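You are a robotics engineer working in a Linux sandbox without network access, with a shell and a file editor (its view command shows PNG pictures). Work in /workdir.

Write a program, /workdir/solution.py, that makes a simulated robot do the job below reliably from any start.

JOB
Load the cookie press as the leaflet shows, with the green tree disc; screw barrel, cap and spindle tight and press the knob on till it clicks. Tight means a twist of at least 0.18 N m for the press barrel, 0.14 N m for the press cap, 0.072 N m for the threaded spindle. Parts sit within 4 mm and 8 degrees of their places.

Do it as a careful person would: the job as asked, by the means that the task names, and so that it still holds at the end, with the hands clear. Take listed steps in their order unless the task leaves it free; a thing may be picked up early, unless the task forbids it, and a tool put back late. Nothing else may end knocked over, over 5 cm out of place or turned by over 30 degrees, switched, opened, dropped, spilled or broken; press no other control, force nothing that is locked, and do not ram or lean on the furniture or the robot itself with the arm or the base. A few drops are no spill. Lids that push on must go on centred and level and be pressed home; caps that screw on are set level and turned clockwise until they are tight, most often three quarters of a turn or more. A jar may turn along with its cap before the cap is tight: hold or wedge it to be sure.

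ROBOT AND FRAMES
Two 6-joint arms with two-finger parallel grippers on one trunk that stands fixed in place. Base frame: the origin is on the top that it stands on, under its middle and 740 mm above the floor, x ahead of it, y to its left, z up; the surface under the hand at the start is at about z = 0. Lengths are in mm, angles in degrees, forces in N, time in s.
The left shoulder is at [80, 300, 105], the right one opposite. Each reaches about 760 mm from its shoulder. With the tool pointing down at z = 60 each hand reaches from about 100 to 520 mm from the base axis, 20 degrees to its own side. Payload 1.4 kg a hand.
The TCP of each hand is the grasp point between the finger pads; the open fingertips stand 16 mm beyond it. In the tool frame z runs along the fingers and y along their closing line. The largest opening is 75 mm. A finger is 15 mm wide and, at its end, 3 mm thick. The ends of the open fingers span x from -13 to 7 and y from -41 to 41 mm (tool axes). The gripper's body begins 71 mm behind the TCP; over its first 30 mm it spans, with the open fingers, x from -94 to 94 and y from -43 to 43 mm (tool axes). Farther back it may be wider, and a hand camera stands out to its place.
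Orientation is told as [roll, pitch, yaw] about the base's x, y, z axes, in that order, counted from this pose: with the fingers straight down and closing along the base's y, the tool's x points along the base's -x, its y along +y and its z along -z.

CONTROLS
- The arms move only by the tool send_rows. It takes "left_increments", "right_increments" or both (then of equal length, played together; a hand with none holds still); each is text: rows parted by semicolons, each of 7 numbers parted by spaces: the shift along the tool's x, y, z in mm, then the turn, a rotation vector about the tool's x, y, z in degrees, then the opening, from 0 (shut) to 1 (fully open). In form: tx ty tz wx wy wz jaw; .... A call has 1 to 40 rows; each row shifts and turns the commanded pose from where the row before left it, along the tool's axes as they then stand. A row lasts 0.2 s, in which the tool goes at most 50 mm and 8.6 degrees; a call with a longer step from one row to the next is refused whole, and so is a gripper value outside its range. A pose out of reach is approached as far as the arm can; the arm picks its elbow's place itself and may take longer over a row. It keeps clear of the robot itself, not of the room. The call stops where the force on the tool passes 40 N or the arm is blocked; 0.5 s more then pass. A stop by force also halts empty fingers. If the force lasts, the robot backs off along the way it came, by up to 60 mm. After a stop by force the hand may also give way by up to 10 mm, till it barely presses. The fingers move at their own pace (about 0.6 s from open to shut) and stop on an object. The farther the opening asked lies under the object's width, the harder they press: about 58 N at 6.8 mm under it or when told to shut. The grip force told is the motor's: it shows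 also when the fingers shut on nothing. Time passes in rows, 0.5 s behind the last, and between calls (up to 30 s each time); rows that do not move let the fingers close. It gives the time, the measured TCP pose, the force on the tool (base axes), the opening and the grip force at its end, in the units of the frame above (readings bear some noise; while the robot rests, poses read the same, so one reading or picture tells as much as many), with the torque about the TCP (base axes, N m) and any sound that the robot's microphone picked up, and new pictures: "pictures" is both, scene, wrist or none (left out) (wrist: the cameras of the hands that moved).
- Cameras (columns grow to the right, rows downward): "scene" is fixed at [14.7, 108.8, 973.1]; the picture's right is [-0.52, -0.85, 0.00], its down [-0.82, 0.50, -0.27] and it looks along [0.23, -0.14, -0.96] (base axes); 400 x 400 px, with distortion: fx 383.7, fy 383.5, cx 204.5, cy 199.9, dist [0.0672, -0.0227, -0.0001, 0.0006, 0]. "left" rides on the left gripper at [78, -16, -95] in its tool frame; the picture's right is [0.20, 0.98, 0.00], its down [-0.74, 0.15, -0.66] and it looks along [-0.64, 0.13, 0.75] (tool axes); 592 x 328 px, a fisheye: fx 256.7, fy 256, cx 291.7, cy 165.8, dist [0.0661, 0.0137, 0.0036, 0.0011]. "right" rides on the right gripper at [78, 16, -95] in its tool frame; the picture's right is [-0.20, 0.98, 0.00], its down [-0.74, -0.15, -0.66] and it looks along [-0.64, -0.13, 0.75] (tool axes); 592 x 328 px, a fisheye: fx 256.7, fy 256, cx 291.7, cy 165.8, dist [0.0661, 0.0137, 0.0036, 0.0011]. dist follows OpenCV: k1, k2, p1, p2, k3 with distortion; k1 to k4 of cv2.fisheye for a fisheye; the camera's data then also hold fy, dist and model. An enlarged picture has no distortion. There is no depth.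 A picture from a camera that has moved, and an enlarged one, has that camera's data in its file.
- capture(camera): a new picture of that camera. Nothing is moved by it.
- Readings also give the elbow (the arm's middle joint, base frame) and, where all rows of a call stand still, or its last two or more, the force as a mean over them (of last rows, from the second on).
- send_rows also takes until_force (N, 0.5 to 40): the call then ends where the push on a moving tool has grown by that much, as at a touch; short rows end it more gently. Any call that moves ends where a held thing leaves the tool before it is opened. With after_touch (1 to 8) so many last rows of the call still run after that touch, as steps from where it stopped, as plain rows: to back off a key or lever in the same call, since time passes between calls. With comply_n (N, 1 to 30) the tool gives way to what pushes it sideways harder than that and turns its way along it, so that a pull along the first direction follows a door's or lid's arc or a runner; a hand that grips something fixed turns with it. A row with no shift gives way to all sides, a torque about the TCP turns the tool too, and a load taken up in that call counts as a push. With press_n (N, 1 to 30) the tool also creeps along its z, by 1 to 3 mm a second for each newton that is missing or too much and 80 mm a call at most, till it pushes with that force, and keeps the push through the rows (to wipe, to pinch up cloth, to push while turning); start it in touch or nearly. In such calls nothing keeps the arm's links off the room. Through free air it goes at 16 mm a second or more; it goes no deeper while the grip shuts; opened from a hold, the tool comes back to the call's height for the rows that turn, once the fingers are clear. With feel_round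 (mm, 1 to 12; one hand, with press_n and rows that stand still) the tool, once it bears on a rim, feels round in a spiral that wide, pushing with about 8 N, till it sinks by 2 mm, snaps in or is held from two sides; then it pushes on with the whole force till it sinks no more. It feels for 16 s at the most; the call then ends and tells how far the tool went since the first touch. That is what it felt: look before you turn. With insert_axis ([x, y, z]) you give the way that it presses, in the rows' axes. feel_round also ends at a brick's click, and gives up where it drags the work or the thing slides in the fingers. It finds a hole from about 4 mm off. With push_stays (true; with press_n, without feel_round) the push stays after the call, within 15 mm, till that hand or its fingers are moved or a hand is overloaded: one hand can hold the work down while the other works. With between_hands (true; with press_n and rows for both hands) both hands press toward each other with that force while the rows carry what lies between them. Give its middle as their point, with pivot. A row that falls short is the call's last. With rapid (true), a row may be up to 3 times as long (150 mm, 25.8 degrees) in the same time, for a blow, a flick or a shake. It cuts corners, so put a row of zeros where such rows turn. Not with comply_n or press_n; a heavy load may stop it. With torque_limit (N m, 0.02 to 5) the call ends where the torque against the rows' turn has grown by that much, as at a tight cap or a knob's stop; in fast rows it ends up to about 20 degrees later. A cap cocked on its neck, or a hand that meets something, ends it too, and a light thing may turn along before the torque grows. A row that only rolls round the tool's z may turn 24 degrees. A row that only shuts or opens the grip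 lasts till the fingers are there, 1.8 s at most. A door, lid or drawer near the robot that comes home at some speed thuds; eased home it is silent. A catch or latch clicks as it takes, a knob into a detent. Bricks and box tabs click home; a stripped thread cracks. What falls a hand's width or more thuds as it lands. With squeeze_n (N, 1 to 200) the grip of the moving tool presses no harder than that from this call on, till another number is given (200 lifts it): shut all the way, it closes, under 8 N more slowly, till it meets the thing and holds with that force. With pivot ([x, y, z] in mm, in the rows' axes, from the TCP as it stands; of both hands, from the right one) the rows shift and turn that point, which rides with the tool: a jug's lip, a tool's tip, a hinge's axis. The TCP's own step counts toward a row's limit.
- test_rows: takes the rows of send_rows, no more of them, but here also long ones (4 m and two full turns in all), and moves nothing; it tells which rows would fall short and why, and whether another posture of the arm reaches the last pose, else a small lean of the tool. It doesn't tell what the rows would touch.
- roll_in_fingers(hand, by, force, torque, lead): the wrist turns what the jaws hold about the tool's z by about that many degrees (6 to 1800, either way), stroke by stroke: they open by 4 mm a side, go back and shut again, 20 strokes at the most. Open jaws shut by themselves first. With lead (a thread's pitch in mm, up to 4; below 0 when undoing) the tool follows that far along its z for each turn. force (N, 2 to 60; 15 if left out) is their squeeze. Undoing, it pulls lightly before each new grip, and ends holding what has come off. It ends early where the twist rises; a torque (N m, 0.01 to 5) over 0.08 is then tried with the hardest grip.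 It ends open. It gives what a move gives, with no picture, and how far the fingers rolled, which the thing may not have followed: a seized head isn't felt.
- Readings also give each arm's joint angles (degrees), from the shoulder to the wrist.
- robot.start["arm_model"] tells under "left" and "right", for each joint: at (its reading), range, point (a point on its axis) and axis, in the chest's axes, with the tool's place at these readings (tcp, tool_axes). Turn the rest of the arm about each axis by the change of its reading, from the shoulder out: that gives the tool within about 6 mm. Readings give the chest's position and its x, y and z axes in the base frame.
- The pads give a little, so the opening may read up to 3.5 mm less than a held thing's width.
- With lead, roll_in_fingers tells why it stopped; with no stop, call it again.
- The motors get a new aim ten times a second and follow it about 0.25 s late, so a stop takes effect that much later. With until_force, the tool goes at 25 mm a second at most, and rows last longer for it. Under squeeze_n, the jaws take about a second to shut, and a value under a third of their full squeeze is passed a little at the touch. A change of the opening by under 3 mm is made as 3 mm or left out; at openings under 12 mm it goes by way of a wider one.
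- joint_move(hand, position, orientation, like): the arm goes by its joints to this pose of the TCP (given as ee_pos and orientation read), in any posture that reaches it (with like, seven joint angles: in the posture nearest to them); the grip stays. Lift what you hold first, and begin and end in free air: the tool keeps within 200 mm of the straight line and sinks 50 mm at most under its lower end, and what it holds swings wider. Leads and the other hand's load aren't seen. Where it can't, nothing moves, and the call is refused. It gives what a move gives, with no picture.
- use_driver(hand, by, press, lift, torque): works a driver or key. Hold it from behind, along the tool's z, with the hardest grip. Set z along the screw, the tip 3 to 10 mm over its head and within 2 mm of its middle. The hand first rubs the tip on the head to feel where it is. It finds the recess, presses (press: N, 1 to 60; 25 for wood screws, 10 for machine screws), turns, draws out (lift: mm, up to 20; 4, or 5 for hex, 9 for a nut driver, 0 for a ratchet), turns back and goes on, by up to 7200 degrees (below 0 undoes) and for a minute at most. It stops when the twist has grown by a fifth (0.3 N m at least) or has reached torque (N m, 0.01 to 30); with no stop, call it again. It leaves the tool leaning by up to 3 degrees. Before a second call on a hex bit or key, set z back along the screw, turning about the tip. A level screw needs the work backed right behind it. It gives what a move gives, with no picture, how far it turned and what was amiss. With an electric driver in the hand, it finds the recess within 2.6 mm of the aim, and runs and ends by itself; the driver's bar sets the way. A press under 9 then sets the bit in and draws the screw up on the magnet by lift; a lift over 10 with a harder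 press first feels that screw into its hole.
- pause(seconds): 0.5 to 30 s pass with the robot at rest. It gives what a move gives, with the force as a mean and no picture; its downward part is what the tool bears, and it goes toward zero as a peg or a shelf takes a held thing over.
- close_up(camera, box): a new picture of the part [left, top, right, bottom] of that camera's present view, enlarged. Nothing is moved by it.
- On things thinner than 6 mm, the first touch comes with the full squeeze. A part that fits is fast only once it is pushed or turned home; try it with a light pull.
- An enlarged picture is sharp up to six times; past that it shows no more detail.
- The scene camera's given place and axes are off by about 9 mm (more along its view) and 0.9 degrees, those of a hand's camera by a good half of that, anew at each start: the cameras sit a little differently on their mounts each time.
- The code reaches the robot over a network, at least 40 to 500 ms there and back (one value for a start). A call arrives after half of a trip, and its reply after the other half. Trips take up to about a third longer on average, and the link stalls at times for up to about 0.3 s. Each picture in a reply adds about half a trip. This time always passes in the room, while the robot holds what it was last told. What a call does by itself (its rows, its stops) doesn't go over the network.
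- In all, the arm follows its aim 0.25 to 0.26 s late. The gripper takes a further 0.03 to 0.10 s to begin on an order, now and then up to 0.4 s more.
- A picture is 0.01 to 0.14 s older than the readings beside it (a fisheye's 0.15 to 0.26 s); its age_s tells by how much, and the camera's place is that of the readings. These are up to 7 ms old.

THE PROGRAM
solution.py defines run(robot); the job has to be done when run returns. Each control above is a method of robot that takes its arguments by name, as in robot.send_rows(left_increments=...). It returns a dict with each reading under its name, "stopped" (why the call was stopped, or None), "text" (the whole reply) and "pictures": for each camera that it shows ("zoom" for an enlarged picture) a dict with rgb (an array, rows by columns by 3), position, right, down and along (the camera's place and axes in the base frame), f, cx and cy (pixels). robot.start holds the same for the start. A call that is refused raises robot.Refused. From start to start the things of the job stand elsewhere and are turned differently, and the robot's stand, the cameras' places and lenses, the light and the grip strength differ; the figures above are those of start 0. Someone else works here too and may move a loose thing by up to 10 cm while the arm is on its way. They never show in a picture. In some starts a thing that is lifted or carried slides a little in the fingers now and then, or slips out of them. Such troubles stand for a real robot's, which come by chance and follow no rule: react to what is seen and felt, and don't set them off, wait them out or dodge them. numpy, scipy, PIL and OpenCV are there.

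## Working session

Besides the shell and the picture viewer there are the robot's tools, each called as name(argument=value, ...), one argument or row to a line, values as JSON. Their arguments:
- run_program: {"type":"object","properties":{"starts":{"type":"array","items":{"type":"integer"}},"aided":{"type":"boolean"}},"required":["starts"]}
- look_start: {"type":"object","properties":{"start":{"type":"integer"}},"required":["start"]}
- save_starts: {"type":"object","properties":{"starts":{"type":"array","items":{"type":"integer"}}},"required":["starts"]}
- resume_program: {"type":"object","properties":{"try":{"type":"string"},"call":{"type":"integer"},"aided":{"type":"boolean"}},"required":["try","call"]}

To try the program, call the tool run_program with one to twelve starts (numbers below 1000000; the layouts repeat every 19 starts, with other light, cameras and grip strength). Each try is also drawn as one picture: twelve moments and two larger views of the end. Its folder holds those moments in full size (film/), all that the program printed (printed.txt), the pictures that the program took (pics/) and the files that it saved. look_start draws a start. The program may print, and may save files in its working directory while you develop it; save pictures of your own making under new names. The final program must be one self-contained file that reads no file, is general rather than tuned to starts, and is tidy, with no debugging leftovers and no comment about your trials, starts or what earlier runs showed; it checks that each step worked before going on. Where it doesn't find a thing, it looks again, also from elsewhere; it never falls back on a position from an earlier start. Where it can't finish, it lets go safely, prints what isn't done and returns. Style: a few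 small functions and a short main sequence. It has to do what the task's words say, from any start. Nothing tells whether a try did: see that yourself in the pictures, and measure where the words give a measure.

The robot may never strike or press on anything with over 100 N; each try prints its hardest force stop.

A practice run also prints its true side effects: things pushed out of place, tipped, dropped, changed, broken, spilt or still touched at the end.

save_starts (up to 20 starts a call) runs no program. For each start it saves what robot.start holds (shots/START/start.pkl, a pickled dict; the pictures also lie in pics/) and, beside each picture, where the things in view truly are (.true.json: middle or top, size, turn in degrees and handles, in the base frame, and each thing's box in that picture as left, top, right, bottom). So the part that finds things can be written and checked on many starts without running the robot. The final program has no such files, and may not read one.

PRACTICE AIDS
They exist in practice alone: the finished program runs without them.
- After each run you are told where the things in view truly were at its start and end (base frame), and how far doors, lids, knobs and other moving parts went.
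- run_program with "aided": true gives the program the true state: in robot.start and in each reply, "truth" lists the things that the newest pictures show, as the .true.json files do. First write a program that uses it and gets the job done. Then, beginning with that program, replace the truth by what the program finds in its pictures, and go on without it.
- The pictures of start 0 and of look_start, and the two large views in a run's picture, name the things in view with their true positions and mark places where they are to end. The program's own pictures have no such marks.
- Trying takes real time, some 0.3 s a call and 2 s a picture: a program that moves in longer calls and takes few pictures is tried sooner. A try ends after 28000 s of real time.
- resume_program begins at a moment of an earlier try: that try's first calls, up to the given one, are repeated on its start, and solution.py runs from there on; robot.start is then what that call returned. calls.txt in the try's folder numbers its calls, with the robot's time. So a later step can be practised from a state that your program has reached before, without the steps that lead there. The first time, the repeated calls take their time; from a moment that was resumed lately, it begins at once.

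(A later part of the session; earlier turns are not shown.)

```bash
cd /workdir; ls; wc -l src/*.py; cat src/p_hands.py
```

```text
__pycache__
ba.py
build.sh
cal
core.py
dev.py
dry.py
dry2.py
ed.py
errfit.py
errfit2.py
fake.py
harness.py
kin.py
lg.sh
mont.py
off.py
pics
ref
runs
shots
solution.py
src
start0
t_abs.py
t_ax.py
t_base.py
t_cal.py
t_calib.py
t_col.py
t_design.py
t_dir.py
t_dith.py
t_err.py
t_find.py
t_find2.py
t_hand.py
t_ins.py
t_lay.py
t_lk.py
t_look.py
t_match.py
t_park.py
t_plan.py
t_plan2.py
t_plan3.py
t_prof.py
t_ref.py
t_resurvey.py
t_rim.py
t_rim2.py
t_rim3.py
t_rz.py
t_seen.py
t_sp.py
t_span.py
t_st.py
t_stiff.py
t_tips.py
t_v2.py
t_v3.py
t_view.py
tmp
vis.py
  148 src/a_geom.py
  215 src/a_parts.py
   82 src/b_cam.py
   93 src/c_calib.py
  232 src/d_arm.py
   94 src/e_fit.py
  175 src/f_find.py
   86 src/m_survey.py
  142 src/n_look.py
  323 src/p_hands.py
  106 src/q_screw.py
   67 src/z_main.py
 1763 total
# ---------------------------------------------------------------- taking

# The height on the part that meets this spot of the tool, the tool's pitches against the part's
# axis (the best first), the squeeze in N, and the opening to shut to, which spares the dough a dent.
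Grip = namedtuple("Grip", "height spot pitches squeeze shut", defaults=[200, 0])
GRIPS = {
    "disc": Grip(1.2, (2, 0, 12), (12, 20, 4, 28, -8), 25),
    "barrel": Grip(72, (-2, 0, 2), (55, 63, 45, -55, -65, -45, 70)),
    "dough": Grip(70, (0, 0, 8), (20, 28, 12, 36, 45, 55, 65, -55, 75, -65), 6, 32),
    "piston": Grip(19.5, (2, 0, 12.5), (12, 20, 28, 4, -8, -20)),
    "cap": Grip(8, (1, 0, 10), (12, 20, 28, 4, -8, -20)),
    "spindle": Grip(89, (-1, 0, 4), (30, 25, 36, 45, 55, 65, -55, -65)),
    "knob": Grip(9, (1, 0, 10), (28, 22, 35, -28, -36, -45)),
}
CROSSWISE = (80, -80, 65, -65, 95, -95, 55, -55, 110, -110)       # pitches for a part that is only laid aside
LONG, EITHER_WAY_UP = ("barrel", "dough", "spindle"), ("disc", "dough")
STANDOFF = 48       # how far behind a grip the hand stops to look

Stance = namedtuple("Stance", "score arm tool")     # the tool's pose in the part's frame


def holding(grip, pitch):
    """The frame of a part in that of the tool which grips it."""
    return pose(grip.spot) @ np.linalg.inv(pose(grip.height * UP, facing(0, pitch)))


def ground(part):
    return min(outline([part])[:, 2].min(), BOARD + 5)


def lowest(part):
    """How low in the press the hand takes a part's foot, roughly."""
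    return max(PLACES[part.name].rest, PLACES[part.name].rim + 12 - GRIPS[part.name].height)


def room_at_press(arm, part, hold, width):
    """For each yaw, how well the arm can stand over the press and put a part in."""
    table = arm.table
    low, high = (arm.ease(spun(table.seat(level), YAWS) @ np.linalg.inv(hold), width, [part, *table.press], 0)
                 for level in (lowest(part), PLACES[part.name].rim + 20))
    return np.minimum(low, high + 2)


def stance(arms, part, aside):
    """The best arm and grip to take a part with and, unless it is only laid aside, to put it in."""
    grip, turns = GRIPS[part.name], spun(np.eye(4), YAWS)
    best = Stance(-min(arms[0].table.failures, 6), None, None)
    width = part.girth(grip.height) + 9
    if part.name in EITHER_WAY_UP or (aside and part.name == "barrel"):
        turns = np.r_[turns, turns @ part.end_for_end]
    near_first = sorted(arms, key=lambda arm: -arm.side * part.middle[1])
    for (rank, pitch), arm in itertools.product(enumerate(CROSSWISE if aside else grip.pitches), near_first):
        hold = holding(grip, pitch)
        tools = part.frame @ turns @ np.linalg.inv(hold)
        tools = tools[tools[:, 2, 2] < -0.3]
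        if len(tools) and best.score < 15 - 0.5 * rank:
            score = np.minimum(arm.ease(tools, width, [part], ground(part)),
                               arm.ease(backed(tools, STANDOFF), OPEN, [], ground(part)) + 3)
            worth = min(score.max(), 16) - 0.5 * rank
            if worth > best.score and not aside:
                worth = min(worth, room_at_press(arm, part, hold, width).max() - 0.5 * rank)
            if worth > best.score:
                tool = tools[np.argmax(score - effort(arm, tools))]
                best = Stance(worth, arm, np.linalg.inv(part.frame) @ tool)
    return best


def approach(arms, part, aside):
    """Brings a hand right behind its grip on a part, and finds the part exactly from there."""
    for _ in range(3):
        _, arm, tool = stance(arms, part, aside)
        if arm is None:
            raise Trouble(f"there is no room to grip the {part.name} as it lies")
        foot, axis = part.at(0), part.axis
        go(arm, backed(part.frame @ tool, STANDOFF))
        find_exactly(arm, part)
        if norm(part.at(0) - foot) < 9 and angle(part.axis, axis) < 6:
            break
    return arm, part.frame @ tool


def measure_load(arm, views):
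    """Finds how the load sits in the fingers, between which it may have slid or swung."""
    part, start, pivot = arm.load, arm.load.frame, arm.tool @ pose(GRIPS[arm.load.name].spot)
    for swung in (0, 20, -20, 40, -40):
        part.frame = swing(pivot[:3, 3], swung * pivot[:3, 1]) @ start
        if sight([part], views, (2, 0.5, 2), (0.7, 3, 0.7), pivot, arm.table.around(part)):
            arm.hold = np.linalg.inv(arm.tool) @ part.frame
            return True
    part.frame = start
    return False


def take(arms, part, aside=False):
    """Grips a part and lifts it. Tells which arm has it."""
    grip = GRIPS[part.name]
    width = part.girth(grip.height)
    arm, tool = approach(arms, part, aside)
    rooms = [arm.ease(tool, width + spare, [part], ground(part)) for spare in (9, 16)]
    arm.opening = width + (16 if rooms[1] > min(rooms[0], 10) - 1 else 9)
    tips = carry(tool, finger_corners(arm.opening)[:, 0].reshape(-1, 3))[:, 2].min()
    tool = lifted(tool, max(ground(part) + min(grip.height - 2.7, 2) - tips, 0))
    arm.glide(backed(tool, 28), 10)
    arm.settle(1.2)
    arm.glide(tool, 7)
    if tips > ground(part):
        arm.settle(1.2)
    arm.jaws(grip.shut, 6, squeeze_n=grip.squeeze)
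    if arm.slack or not 0.7 * width < arm.width < width + 4:
        raise Missing(part.name)
    if part.name in EITHER_WAY_UP and part.axis @ tool[:3, 2] > 0:
        part.reverse()
    part.dent = max(1 - arm.width / width, 0) * arm.tool[:3, 1] @ part.frame[:3, :3] * (part.name == "dough")
    arm.load, arm.hold = part, np.linalg.inv(arm.tool) @ part.frame
    arm.grasp, arm.source, arm.fumbles = arm.width, part.frame, 0
    arm.glide(lifted(arm.aim, 50))
    measure_load(arm, [arm.zoom(outline([part]), 20)])
    return arm


def let_go(arm, opening):
    if arm.load:
        arm.load.dent, arm.load = np.zeros(3), None
    arm.jaws(opening, 3)
    if arm.width < arm.opening - 5:     # the fingers have met something, and would drag it along
        arm.jaws(arm.width - 3, 3)
        arm.glide(lifted(arm.aim, 25), 5)
        arm.jaws(opening, 3)
    arm.retreat()


def set_down(arm, tool):
    """Lowers the load at a pose of the tool till it bears on the table, and lets go."""
    arm.travel(lifted(tool, 45))
    arm.glide(lifted(tool, 12))
    arm.settle(1.5)
    for height in range(9, -13, -3):
        arm.glide(lifted(tool, height))
        if arm.tool[2, 3] > arm.aim[2, 3] + 2.5:
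            break
    let_go(arm, arm.width + 12)


def lay_aside(arm):
    """Lays a long part on the bare table and square to the arm, where it can be gripped from either end."""
    part, table, pitches = arm.load, arm.table, np.arange(-70, 71)
    pitch = pitches[np.abs((facing(0, pitches) @ arm.hold[:3, 2])[:, 2]).argmin()]
    bearing, reach, side = grid(np.arange(-70, 71, 5), (260, 300, 340, 380), (-90, 90))
    spots = arm.links.points[0] * [1, 1, 0] + reach[:, None] * (turn(bearing[:, None] * UP) @ X)
    tools = pose(spots + part.radius * UP, facing(bearing + side, pitch)) @ pose(-carry(arm.hold, part.height / 2 * UP))
    off_boards = norm(spots[:, None] - [stand.at(0) for stand in table.stands]).min(-1) - BOARD_SPAN
    score = np.minimum(arm.ease(tools, OPEN, [], 0), 13) + np.minimum(table.gap(spots, [part]), 70) / 5
    set_down(arm, tools[np.argmax(score + np.minimum(off_boards, 0) / 5 - norm(spots - table.press[0].middle) / 100)])


def fetch(arms, table, part):
    """Takes a part such that it can go in foot first. One that lies badly for that is first laid aside."""
    if part.name == "barrel" and not at_press(table, part):
        tell_ends(arms, part)
    if part.name in LONG and part.axis[2] < 0.7 and stance(arms, part, False).score < 6:
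        lay_aside(take(arms, part, aside=True))
    return take(arms, part)


# ---------------------------------------------------------------- putting in

def longest_run(free):
    """The highest yaw and the span of the longest run of free yaws."""
    labels = ndimage.label(np.tile(free, 2))[0]
    run = np.flatnonzero(labels == np.bincount(labels, labels > 0).argmax()) if free.any() else np.zeros(1)
    span = min(6 * np.ptp(run), 150)
    return YAWS[0] + 6 * run.mean() + span / 2, span


def over(arm, height, yaw):
    """The tool's pose that holds its load on the press's axis."""
    return spun(arm.table.seat(height), yaw) @ np.linalg.inv(arm.hold)


class Watcher:
    """The free hand, while its camera looks at the press from the side of the hand that loads it."""

    def __init__(self, holder):
        self.holder, self.arm, self.table, self.part = holder, holder.other, holder.table, holder.load
        self.rim = PLACES[self.part.name].rim
        self.drift = np.eye(4)      # how the two arms disagree
        self.steady = False         # whether the last look showed the press

    def __enter__(self):
        self.arm.shun = self.holder.bulk(self.holder.q, astray(self.table, self.part, lowest(self.part))[1])
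        options = vantages([self.arm], [self.part, *self.table.press], self.scene(), UP, 60)
        best = max(options[:150], key=self.worth)
        if self.worth(best) > -15:
            self.arm.travel(best.tool)
        return self

    def __exit__(self, *_):
        park([self.arm])

    def worth(self, vantage):
        """A vantage should be free to get to, and look past the holder, best along its fingers' closing line."""
        arm, holder, share = self.arm, self.holder, np.linspace(0.1, 1, 10)[:, None]
        way = arm.clearance(arm.goal + share * (arm.joints(vantage.tool)[0] - arm.goal), arm.span).min()
        spot = self.table.press[0].at(self.rim)
        line = (vantage.tool @ arm.mount)[:3, 3] - spot
        balls = np.array([ball for ball in hand_balls(holder.width, holder.side) if ball[3] > 13])
        free = (cdist(spot + share * line, carry(holder.tool, balls[:, :3])) - balls[:, 3]).min()
        sideways = abs(unit(line[:2]) @ unit(holder.tool[:2, 1]))
        return vantage.score + 3 * min(way - 10, 0) + min(free - 30, 0) / 2 + 12 * (sideways - 1)

    def scene(self):
        points = outline([self.part, *self.table.press])
        return points[np.abs(points[:, 2] - self.rim + 30) < 100]

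    def register(self, view, parts, point, shift, tilt):
        """Places the watcher's picture such that it shows parts where the holder has them."""
        start, pivot = [part.frame for part in parts], standing(point, unit(view.eye - point))
        seen = sight(parts, [view], shift, tilt, pivot, [self.part, *self.table.press])
        self.drift = start[0] @ np.linalg.inv(parts[0].frame) @ self.drift
        for part, frame in zip(parts, start):
            part.frame = frame
        view.place(self.drift)
        return seen

    def look(self):
        """Finds the load in the fingers and the press as it stands to the load. Tells whether each shows."""
        table, part, ring = self.table, self.part, self.table.press[0]
        views = [self.holder.zoom(np.r_[outline([part]), ring.circle(32, self.rim)])]
        if not self.steady:
            find_press(table, views, self.rim, part)
        if not self.arm.parked:
            side = self.arm.zoom(carry(np.linalg.inv(self.drift), self.scene()), 20)
            side.other = self.holder
            side.place(self.drift)
            if self.register(side, table.shell(part), ring.at(self.rim), 3, 0.5):
                views.append(side)
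        held = measure_load(self.holder, views)
        if held and views[1:]:
            self.register(views[1], [part], part.at(0), 1.5, 0.2)
        self.steady = find_press(table, views, self.rim, part)
        return held, self.steady


def deepest(arm, yaw, opening):
    """How low the load can be held before it rests or the fingers near the press."""
    place = PLACES[arm.load.name]
    levels = np.arange(place.rim + 12, place.rest - 2.5, -0.5)
    balls = np.concatenate([hand_balls(width, arm.side) for width in np.linspace(arm.width, opening, 5)])
    gaps = arm.table.gap(carry(over(arm, levels, yaw), balls[:, :3]), [arm.load]) - balls[:, 3]
    return levels[max(np.cumprod(gaps.min(-1) > 2.8).sum() - 1, 0)]


def line_up(arm, watcher, yaw, level):
    """Brings the load's foot to a level on the press's axis."""
    for tolerance in (-1, 0.7, 0.7, 0.9, 1.1, 1.3, np.inf):
        held, steady = watcher.look()
        if not (held and steady):
            held, steady = watcher.look()
        if not steady:
            raise Missing("press")
        if not held:
            raise Trouble(f"the {arm.load.name} doesn't show in the fingers")
        aside, above, lean = astray(arm.table, arm.load, level)
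        if lean > 10:
            raise Trouble(f"the {arm.load.name} has swung in the fingers")
        if max(aside, abs(above) / 3, lean / 2.5) < tolerance:
            return
        arm.glide(over(arm, level, yaw), 5)
        arm.settle(0)


def insert(arm, watcher, yaw, opening):
    """Lowers the load into the press as far as the fingers can go with it."""
    part, place = arm.load, PLACES[arm.load.name]
    for _ in range(4):
        line_up(arm, watcher, yaw, max(place.rim + place.hover, deepest(arm, yaw, opening)))
        depth, above_rim, start = deepest(arm, yaw, opening), arm.aim, astray(arm.table, part, 0)[1]
        if depth > place.rim:
            return
        for level in sorted({max(depth, place.rim - 12), depth}, reverse=True):
            arm.glide(lifted(above_rim, level - start), 2 if level > place.rim - 20 else 8)
            watcher.look()
            aside, above, lean = astray(arm.table, part, max(level, place.rest))
            if aside > place.aside or above > place.above or lean > 10:
                break
        else:
            return
        arm.glide(above_rim, 4)
        if all(watcher.look()) and astray(arm.table, part, place.rim)[1] < -1:      # a thread has caught after all
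            arm.glide(lifted(above_rim, depth - start), 2)
            return
    raise Trouble(f"the {part.name} doesn't go in")


def press_home(arm):
    """Pushes the load down ever harder till it has clicked."""
    for push in range(8, 34, 4):
        arm.move(rest=2, push=push)
        if arm.clicked:
            break
    arm.move(rest=3, push=np.linspace(push, 0, 5)[1:])
    if not arm.clicked:
        raise Trouble(f"the {arm.load.name} doesn't click")


def put_in(arm):
    part, place = arm.load, PLACES[arm.load.name]
    opening = part.girth(GRIPS[part.name].height) + (4 if part.name == "piston" else 12)
    room = room_at_press(arm, part, arm.hold, opening)
    yaw, span = longest_run(room > min(8, room.max() - 3)) if part.name == "spindle" else (YAWS[room.argmax()], 0)
    go(arm, over(arm, place.rim + 22, yaw))
    arm.clicked = False
    with Watcher(arm) as watcher:
        insert(arm, watcher, yaw, opening)
    if part.name == "knob":
        press_home(arm)
    arm.load, part.dent, part.turned = None, np.zeros(3), 0.0
    arm.table.add(part, place.rest)
    if part.name == "spindle":      # it stands by itself only once its thread has caught
        stroke(arm, part, arm.hold, yaw, span, 6)
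    let_go(arm, opening)
```

```bash
cd /workdir; cat src/q_screw.py src/z_main.py
```

```text
# ---------------------------------------------------------------- screwing

# How a threaded part is gripped, its thread's lead, the twist that is tight in N m, and the push in N
# by which the table's friction holds the press against that twist.
Thread = namedtuple("Thread", "grip lead tight push")
THREADS = {
    "barrel": Thread(Grip(95, (0, 0, 4), (12, 20, 4, 28)), 3, 0.18, 28),
    "cap": Thread(GRIPS["cap"]._replace(pitches=(12, 20, 28, 4)), 3, 0.14, 23),
    "spindle": Thread(GRIPS["spindle"]._replace(pitches=(25, 30, 20, 36, 45)), 4, 0.072, 19),
}


def free_turn(arm, part, hold):
    """The first yaw and the span of the longest free stroke round a part's axis."""
    tools = spun(part.frame, YAWS) @ np.linalg.inv(hold)
    rooms = [arm.ease(backed(tools, by), OPEN, arm.table.press, 0) for by in (0, 35)]
    return longest_run((rooms[0] > 9) & (rooms[1] > 3))


def best_turner(arms, part, grip):
    """The arm and the hold that give the longest strokes."""
    def worth(option):
        arm, pitch = option
        return free_turn(arm, part, holding(grip, pitch))[1] * (1 - abs(pitch - 12) / 60) * (1 - 0.15 * arm.parked)
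    arm, pitch = max(itertools.product(arms, grip.pitches), key=worth)
    return arm, holding(grip, pitch)


def last_twists(part):
    """The last two twists read, less the wrist's own friction, which the first ones show."""
    return np.array(part.twists[-2:]) - min(np.median(part.twists[:15]), 0.13)


def is_tight(part):
    spare = last_twists(part) - THREADS[part.name].tight
    return spare.min() > 0 and spare.mean() > 0.035


def stroke(arm, part, hold, start, span, force):
    """Turns the gripped part clockwise under a downward force, noting the twists. Tells the yaw that it got to."""
    pieces, lead, sink = int(span / 26 + 1), THREADS[part.name].lead, 0

    def postures(angles, sink):
        frames = spun(lifted(part.frame, -lead * angles / 360 - sink), start - angles)
        return arm.joints(frames @ np.linalg.inv(hold))[0]
    arm.move(rest=3, push=np.linspace(0, force, 4))
    height = arm.tool[2, 3]
    for piece, angles in enumerate(np.split(np.linspace(0, span, 4 * pieces + 1)[1:], pieces)):
        sink = np.clip(sink + 0.3 * (force - arm.force[2]) + force / 40, -3, 10)       # the fingers creep down
        arm.move(postures(angles, sink), push=force)
        part.twists.append(arm.moment[2])
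        if piece and (is_tight(part) or norm((arm.tool - arm.aim)[:2, 3]) > 14):
            break
    crept = np.clip(height - arm.tool[2, 3] - lead * angles[-1] / 360 - 3, 0, 8)
    arm.move(postures(angles[-1:], crept), rest=3, push=np.linspace(force, 0, 5)[1:])
    part.turned += angles[-1]
    return start - angles[-1]


def follow(arm, part):
    """Finds the press, and how high the part that is being screwed in stands in it."""
    table, rim = arm.table, PLACES[part.name].rim
    view = arm.zoom(np.r_[outline([part]), table.press[0].circle(32, rim)])
    if not sight([part], [view], (2, 2, 1.2), (0.3, 0.3, 0), part.centre, table.press):
        raise Trouble(f"the {part.name} doesn't show on the press")
    foot = part.middle - part.height / 2 * UP
    table.stack(np.append(foot[:2], table.press[0].at(0)[2]), 0)
    find_press(table, [view], rim, part)
    part.level = foot[2] - table.press[0].at(0)[2]
    table.stack(foot, part.level)


def screw(arms, table, part):
    thread, place = THREADS[part.name], PLACES[part.name]
    arm, hold = best_turner(arms, part, thread.grip)
    opening = part.girth(thread.grip.height) + 16

    def gripping(yaw):
        return spun(part.frame, yaw) @ np.linalg.inv(hold)
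    start, span = free_turn(arm, part, hold)
    go(arm, backed(gripping(start), 35))
    arm.opening = opening
    follow(arm, part)
    full = (place.rest - place.seat) / thread.lead * 360
    limit = max(full, part.turned) + 360
    while part.turned < limit and span > 20:
        arm.glide(gripping(start), 7)
        arm.settle(1.5)
        arm.jaws(0, squeeze_n=200)
        yaw = stroke(arm, part, hold, start, span, thread.push)
        part.level = max(part.level - thread.lead * (start - yaw) / 360, place.seat)
        table.stack(np.append(carry(arm.tool @ hold, thread.grip.height * UP)[:2], table.press[0].at(0)[2]), 0)
        arm.jaws(opening)
        if not is_tight(part):
            start, span = free_turn(arm, part, hold)
            start = yaw + (start - yaw + 90) % 360 - 90
        arm.move(arm.joints(gripping(np.linspace(yaw, start, int(abs(start - yaw) / 6) + 2)))[0], rest=2)
        follow(arm, part)
        if is_tight(part) and (part.level < place.seat + 1.5 or part.turned > 0.8 * full):
            arm.retreat()
            part.level = place.seat
            print(f"The {part.name} is tight: it took {last_twists(part).mean():.2f} N m.")
            return
    raise Trouble(f"the {part.name} doesn't get tight")


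# ---------------------------------------------------------------- the job

def withdraw(arm):
    """Gets a hand clear after a step went wrong. It keeps what it holds."""
    if arm.parked:
        return
    try:
        arm.move(rest=5)
        if arm.load:
            arm.glide(lifted(arm.aim, np.clip(PLACES[arm.load.name].rim + 20 - arm.load.at(0)[2], 0, 70)))
        elif arm.opening < OPEN or arm.clearance(arm.q, OPEN) < 10:
            let_go(arm, arm.width + 12)
    except Trouble as trouble:
        print(f"while withdrawing: {trouble}")


def give_up(arm):
    """Puts back what the hand holds, and gets it clear."""
    try:
        if arm.load:
            set_down(arm, arm.source @ np.linalg.inv(arm.hold))
        park([arm])
    except Trouble as trouble:
        print(f"while clearing the {arm.name} hand: {trouble}")


def assemble(arms, table, part):
    """Puts a part in its place in the press, and tries again where that goes wrong."""
    missing, doubts = None, 0
    for table.failures in range(12):
        try:
            if missing:
                search(arms, table, missing)
            if part not in table.press:
                put_in(next((arm for arm in arms if arm.load), None) or fetch(arms, table, part))
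            inspect(arms, table, part)
            if part.name in THREADS:
                screw(arms, table, part)
            return
        except Trouble as trouble:
            print(f"{part.name}: {trouble}")
            missing = getattr(trouble, "name", None)
            if missing == part.name and at_press(table, part) and doubts < 2:       # it may be in all the same
                missing, doubts = None, doubts + 1
                table.add(part, PLACES[part.name].rest)
            for arm in arms:
                withdraw(arm)
                arm.fumbles += missing is None
                if arm.load and arm.fumbles > 2:        # a fresh grip may do better
                    give_up(arm)
                    missing = part.name
    raise Trouble(f"gave up on the {part.name}")


def run(robot):
    table, steps = Table(), list(PLACES)
    arms = [Arm(robot, name, table) for name in ("left", "right")]
    try:
        first_survey(arms, table)
        while steps:
            assemble(arms, table, table.parts[steps[0]])
            steps.pop(0)
        print("The press is loaded, tight and has its knob on.")
    except Exception as trouble:        # whatever it was, the hands have to get clear
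        print(f"Stopped: {trouble}. Not done: {', '.join(steps)}.")
    for arm in arms:
        give_up(arm)
```

```bash
cd /workdir; cat src/a_geom.py src/a_parts.py
```

```text
"""Loads a cookie press with two arms, as its leaflet shows.

The hand cameras first calibrate the arms and survey the table. Every part is round, so its
place is found by fitting its turned outline to the edges in a picture. Lengths are in mm,
angles in degrees, poses are 4 x 4 matrices in the base frame.
"""
import itertools
from collections import namedtuple
from functools import cached_property

import cv2
import numpy as np
from scipy import ndimage
from scipy.spatial.distance import cdist
from scipy.spatial.transform import Rotation

X, Y, UP = np.eye(3)
HANGING = np.diag([-1.0, 1.0, -1.0])    # the tool's axes with the fingers straight down
YAWS = np.arange(-180, 180, 6.0)


class Trouble(Exception):
    """A step did not work."""


class Missing(Trouble):
    """A thing is not where it was last seen."""

    def __init__(self, name):
        super().__init__(f"the {name} is not where it should be")
        self.name = name


# ---------------------------------------------------------------- geometry

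def norm(v):
    return np.linalg.norm(v, axis=-1)


def unit(v):
    return v / (norm(v)[..., None] + 1e-12)


def turn(vector):
    matrix = Rotation.from_rotvec(np.reshape(vector, (-1, 3)), degrees=True).as_matrix()
    return matrix.reshape(np.shape(vector) + (3,))


def turn_of(matrix):
    return Rotation.from_matrix(matrix.reshape(-1, 3, 3)).as_rotvec(degrees=True).reshape(matrix.shape[:-1])


def angle(a, b):
    return np.degrees(np.arctan2(norm(np.cross(a, b)), np.sum(a * b, -1)))


def pose(point=(0, 0, 0), axes=np.eye(3)):
    point = np.asarray(point, float)
    out = np.zeros(np.broadcast_shapes(point.shape[:-1], axes.shape[:-2]) + (4, 4))
    out[..., :3, :3], out[..., :3, 3], out[..., 3, 3] = axes, point, 1
    return out


def carry(frame, points):
    """Points given in a frame, told in the frame that it stands in."""
    return points @ np.swapaxes(frame[..., :3, :3], -1, -2) + (
        frame[:3, 3] if frame.ndim == 2 else frame[..., None, :3, 3])


def swing(point, vector):
    """The motion that turns by a rotation vector about a point."""
    axes = turn(vector)
    return pose(point - axes @ point, axes)


def lifted(frame, by):
    return pose(np.multiply.outer(by, UP)) @ frame


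def backed(tool, by):
    return tool @ pose(-by * UP)


def spun(frame, yaws):
    return frame @ pose(axes=turn(np.multiply.outer(yaws, UP)))


def across(axis):
    """Two directions square to an axis and to each other."""
    u = unit(np.cross(Y if abs(axis[1]) < 0.9 else UP, axis))
    return u, np.cross(axis, u)


def grid(*ranges):
    """All combinations of values, as one array for each range."""
    return np.reshape(np.meshgrid(*ranges), (len(ranges), -1))


def facing(yaw, pitch=0.0, lean=0.0):
    """Tool axes: the fingers point down, then out by pitch and aside by lean, toward yaw."""
    outer = np.multiply.outer
    return turn(outer(yaw, UP)) @ turn(outer(lean, X)) @ turn(outer(pitch, -Y)) @ HANGING


class Linkage:
    """An arm's kinematics, for many postures at once."""
    JOINTS = [0, 1, 3, 4, 5, 6]

    def __init__(self, model, chest):
        self.home, self.limits, points, axes = (
            np.array(model[key])[self.JOINTS] for key in ("at", "range", "point", "axis"))
        self.points, self.axes = points + chest, unit(axes)
        self.tool = pose(np.add(model["tcp"], chest), turn(turn_of(np.array(model["tool_axes"]).T)))

    def forward(self, q):
        """The tool's pose, and a point on each joint's axis with its direction."""
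        frame, points, axes = np.eye(4), [], []
        for j in range(6):
            frame = frame @ swing(self.points[j], (q[..., j, None] - self.home[j]) * self.axes[j])
            axes.append(frame[..., :3, :3] @ self.axes[j])
            points.append(frame[..., :3, :3] @ self.points[j] + frame[..., :3, 3])
        return frame @ self.tool, np.stack(points, -2), np.stack(axes, -2)

    def inverse(self, goal):
        """Joint angles for tool poses, and how many degrees they keep from the joints' ends."""
        q = np.zeros(goal.shape[:-2] + (6,)) + self.home
        wrist = goal[..., :3, :] @ np.linalg.solve(self.tool, np.append(self.points[5], 1))
        out = wrist - self.points[0]
        heading = np.degrees(np.arctan2(out[..., 1], out[..., 0]))
        q[..., 0] = heading * self.axes[0, 2]
        side = turn(heading[..., None] * UP) @ Y
        roll = np.arctan2(np.sum(goal[..., :3, 0] * side, -1), np.sum(goal[..., :3, 1] * side, -1))
        q[..., 5] = -np.degrees(roll) * self.axes[5, 2]
        for _ in range(25):
            tool, points, axes = self.forward(q)
            twist = turn_of(goal[..., :3, :3] @ np.swapaxes(tool[..., :3, :3], -1, -2))
            miss = np.concatenate([goal[..., :3, 3] - tool[..., :3, 3], 3 * twist], -1)
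            if norm(miss).max() < 0.01:
                break
            lever = np.radians(np.cross(axes, tool[..., None, :3, 3] - points))
            slope = np.concatenate([lever, 3 * axes], -1)
            step = np.linalg.solve(slope @ np.swapaxes(slope, -1, -2) + 0.02 * np.eye(6),
                                   slope @ miss[..., None])[..., 0]
            q = q + step * 20 / np.maximum(20, norm(step))[..., None]
        room = np.minimum(q - self.limits[:, 0], self.limits[:, 1] - q).min(-1)
        return q, np.where(norm(miss) < 0.5, room, -90.0)


# ---------------------------------------------------------------- parts

# Half sections as (radius, height) corners, counterclockwise.
SECTIONS = {
    "ring": [(20.4, 0), (27.6, 0), (27.6, 22), (25.3, 22), (24, 20.8), (24, 10), (18.7, 10)],
    "disc": [(0, 0), (23.4, 0), (23.4, 2.4), (0, 2.4)],
    "barrel": [(21, 0), (22.6, 0), (23.4, 1.5), (22.6, 9), (22.6, 96), (23.4, 103.5), (22.6, 105), (21.8, 105),
               (21, 104.2)],
    "dough": [(0, 0), (17.3, 0), (19.3, 2), (19.3, 77), (17.3, 79), (0, 79)],
    "piston": [(0, 0), (18.9, 0), (20.35, 1.5), (20.35, 13), (9.5, 13), (9.5, 23), (6.7, 23), (5.7, 22),
               (5.7, 8), (0, 8)],
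    "cap": [(24, 0), (27.7, 0), (27.7, 14), (25.6, 16), (11, 17), (11, 26), (6.6, 26), (5.4, 24.9),
            (5.4, 12), (24, 12)],
    "spindle": [(0, 0), (4.7, 0), (4.7, 82), (10.9, 82), (10.9, 96), (4, 96), (4, 107), (2.8, 108), (0, 108)],
    "knob": [(0, 0), (19, 0), (22, 3), (22, 15), (16, 21), (0, 21)],
}


# The heights of each part's foot in the finished press and where it rests when it is put in, the
# height of the rim that it has to pass, the gap over that rim at which it is lined up, how far aside
# and above it may seem to be once it is past the rim, and how far off the vertical it is best seen.
Place = namedtuple("Place", "seat rest rim hover aside above slant")
PLACES = {
    "disc": Place(10, 10, 22, 6, 4, 3, 20),
    "barrel": Place(12.4, 17.4, 22, 5, 2.2, 0.8, 50),
    "dough": Place(12.4, 12.4, 117, 6, 8, 7, 20),
    "piston": Place(91.4, 91.4, 117, 7, 6, 6, 25),
    "cap": Place(106, 110.5, 117, 12, 3, 3, 50),
    "spindle": Place(112, 128, 132, 4, 2, 2.2, 55),
    "knob": Place(207.5, 209.5, 220, 6, 2.5, 4, 55),
}
INNER = ("disc", "dough", "piston")


class Part:
    """A turned body. Its frame stands at the middle of its foot, with z along its axis."""
    GRAIN, BORDER = 0.25, 4

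    def __init__(self, name, section=None, frame=None):
        self.name, self.frame = name, frame
        self.level = 0.0            # the height of its foot in the press
        self.confirmed = False      # whether it was missed, and then surveyed in the same place
        self.twists = []            # what the wrist has read while screwing it
        self.turned = 0.0           # how far it has been screwed
        self.dent = np.zeros(3)     # along which of its directions a grip squashes it, and by what share
        self.section = np.array(SECTIONS[name.split()[-1]] if section is None else section, float)
        self.radius, self.height = self.section.max(0)
        self.limit = np.array([self.radius, self.height + self.BORDER]) + self.BORDER
        solid = np.zeros((self.limit / self.GRAIN).astype(int)[::-1] + 2, np.uint8)
        cv2.fillPoly(solid, [np.rint((self.section + [0, self.BORDER]) / self.GRAIN).astype(np.int32)], 1)
        self.field = (ndimage.distance_transform_edt(1 - solid) - ndimage.distance_transform_edt(solid)) * self.GRAIN

    @property
    def axis(self):
        return self.frame[:3, 2]

    def at(self, height):
        return self.frame[:3, 3] + height * self.axis

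    @property
    def middle(self):
        return self.at(self.height / 2)

    @property
    def centre(self):
        return self.frame @ pose(self.height / 2 * UP)

    @property
    def end_for_end(self):
        return pose(self.height * UP, turn(180 * X))

    def reverse(self):
        self.frame = self.frame @ self.end_for_end

    def circle(self, radius, height):
        """Points round the axis, for one radius or many."""
        return carry(self.frame, np.multiply.outer(radius, turn(YAWS[:, None] * UP) @ X) + height * UP)

    def gap(self, points):
        """How far points lie outside of the body."""
        offset = points - self.frame[:3, 3]
        height = offset @ self.axis
        radius = np.sqrt(np.abs(np.einsum("...i,...i", offset, offset) - height ** 2))
        r, h = np.minimum(radius, self.limit[0]), np.clip(height + self.BORDER, 0, self.limit[1])
        near = self.field[(h / self.GRAIN + 0.5).astype(int), (r / self.GRAIN + 0.5).astype(int)]
        return near + np.hypot(radius - r, height + self.BORDER - h)

    def girth(self, height):
        radii = np.arange(0, 40, self.GRAIN)
        return 2 * np.max(radii * (self.gap(carry(self.frame, np.outer(radii, X) + height * UP)) <= 0))

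    def edges(self, eye, spacing):
        """Points on the creases and on the outline as seen from the eye, with the edges' directions."""
        eye = carry(np.linalg.inv(self.frame), eye)
        points, directions = [], []
        for (r, h), (r2, h2) in zip(self.section, np.roll(self.section, -1, 0)):
            around = np.linspace(0, 2 * np.pi, int(2 * np.pi * r / spacing), endpoint=False)
            out = np.c_[np.cos(around), np.sin(around), 0 * around]
            points.append(r * out + h * UP)
            directions.append(np.cross(UP, out))
            if h == h2 or r + r2 == 0:
                continue
            grazing = (r + (eye[2] - h) * (r2 - r) / (h2 - h)) / norm(eye[:2])
            share = np.linspace(0, 1, int(abs(h2 - h) / spacing) + 2)[1:-1, None]
            for side in (-1, 1) if abs(grazing) < 1 else ():
                around = np.arctan2(eye[1], eye[0]) + side * np.arccos(grazing)
                out = np.array([np.cos(around), np.sin(around), 0])
                along = (r2 - r) * out + (h2 - h) * UP
                points.append(r * out + h * UP + share * along)
                directions.append(unit(along) + 0 * share)
        return carry(self.frame, np.concatenate(points)), np.concatenate(directions) @ self.frame[:3, :3].T

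    def hides(self, points, eye):
        """Which points the body hides from the eye."""
        toward, walked = unit(eye - points), np.full(len(points), 0.5)
        hidden = np.zeros(len(points), bool)
        for _ in range(40):
            gap = self.gap(points + walked[:, None] * toward)
            hidden |= gap < -0.4
            walked = np.minimum(walked + np.maximum(0.6 * gap, 0.2 + 0.15 * walked.clip(0, 8)), norm(eye - points))
        return hidden


def standing(point, axis=UP):
    """A frame at a point, with z along an axis."""
    return pose(point, np.column_stack([*across(axis), axis]))


def outline(parts):
    return np.concatenate([part.edges(part.middle + [300, 200, 100], 6)[0] for part in parts])


# ---------------------------------------------------------------- the hand

# A finger's cuts: the tool's z, from x, to x, and the thickness.
FINGER = np.array([(15.5, 0, 7, 3), (0, -13, 7, 6), (-25, -33, 7, 13), (-45, -56, 6, 21), (-59, -84, 5, 26),
                   (-71, -86, 4, 26)])


def finger_corners(width):
    """The corners of both fingers' cuts at an opening, in the tool's frame."""
    return np.array([[[(x, side * (width / 2 + y), z) for x in (back, front) for y in (0, thick)]
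                      for z, back, front, thick in FINGER] for side in (-1, 1)])


def hand_balls(width, side):
    """Balls that cover the hand, as x, y, z and radius in the tool's frame."""
    balls = []
    for z in (14, 9, 3, -4, -12, -22, -33, -45, -57, -66):
        back, front, thick = (np.interp(-z, -FINGER[:, 0], FINGER[:, k]) for k in (1, 2, 3))
        radius = thick / 2
        for x in np.linspace(back + radius, front - radius, int((front - back) / (thick + 4)) + 2):
            balls += [(x, sign * (width / 2 + radius), z, radius) for sign in (-1, 1)]
    balls += [(x, y, -87, 17) for x in (-79, -55, -31, -7) for y in (-36, -12, 12, 36)]
    balls += [(-44, 0, z, 36) for z in (-115, -145)]
    return np.array(balls + [(22, -5 * side, -122, 14), (54, -10 * side, -115, 14), (86, -16 * side, -106, 20)])


# ---------------------------------------------------------------- the table

BOARD, POST, TALLEST = 8, 22, 120       # the heights of the boards, the discs' posts and the loose parts
BOARD_SPAN = 205                        # how far a board may reach from a stand on it


def pillar(name, foot, radius, height):
    return Part(name, [(0, 0), (radius, 0), (radius, height), (0, height)], pose(foot))


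class Table:
    """What stands where."""

    def __init__(self):
        self.parts, self.press, self.leaflet = {}, [], None      # press: the parts put together so far
        self.floor = TALLEST        # what the hands stay above
        self.top = 0.0              # the table's height under the press, as surveyed
        self.failures = 0           # how often the present step has gone wrong
        self.stands = [pillar("post", -999 * UP, 12, POST), pillar("holder", -999 * UP, 14, 36)]
        self.fixtures = [pillar("pole", (0, 0, 0), 25, 500), pillar("pole's foot", (0, 0, 0), 55, 25),
                         pillar("left base", (65, 300, 0), 55, 150), pillar("right base", (65, -300, 0), 55, 150)]

    def seat(self, height):
        return pose(self.press[0].at(0) + np.multiply.outer(height, UP))

    def stack(self, point, height):
        """Stands the press upright, with this height of its axis at a point."""
        for part in self.press:
            part.frame = pose(point + (part.level - height) * UP)

    def shell(self, but):
        """The parts of the press that show from outside, without one."""
        return [part for part in self.press if part.name not in INNER and part is not but]

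    def add(self, part, level):
        part.level, part.frame = level, self.seat(level)
        self.press.append(part)

    def around(self, part):
        return [thing for thing in self.things([part]) if norm(thing.middle - part.middle) < 150]

    def things(self, but=()):
        return [thing for thing in (*self.parts.values(), *self.stands, *self.fixtures) if thing not in but]

    def gap(self, points, but=()):
        """How far points keep from the things on the table."""
        gap = np.full(points.shape[:-1], 70.0)
        if self.leaflet is not None:
            frame, half = self.leaflet
            beyond = np.abs((points - frame[:3, 3]) @ frame[:3, :3]) - half
            gap = np.minimum(gap, norm(np.maximum(beyond, 0)) + np.minimum(beyond.max(-1), 0))
        for thing in self.things(but):
            near = norm(points - thing.middle) < np.hypot(thing.radius, thing.height / 2) + 70
            gap[near] = np.minimum(gap[near], thing.gap(points[near]))
        return gap
```

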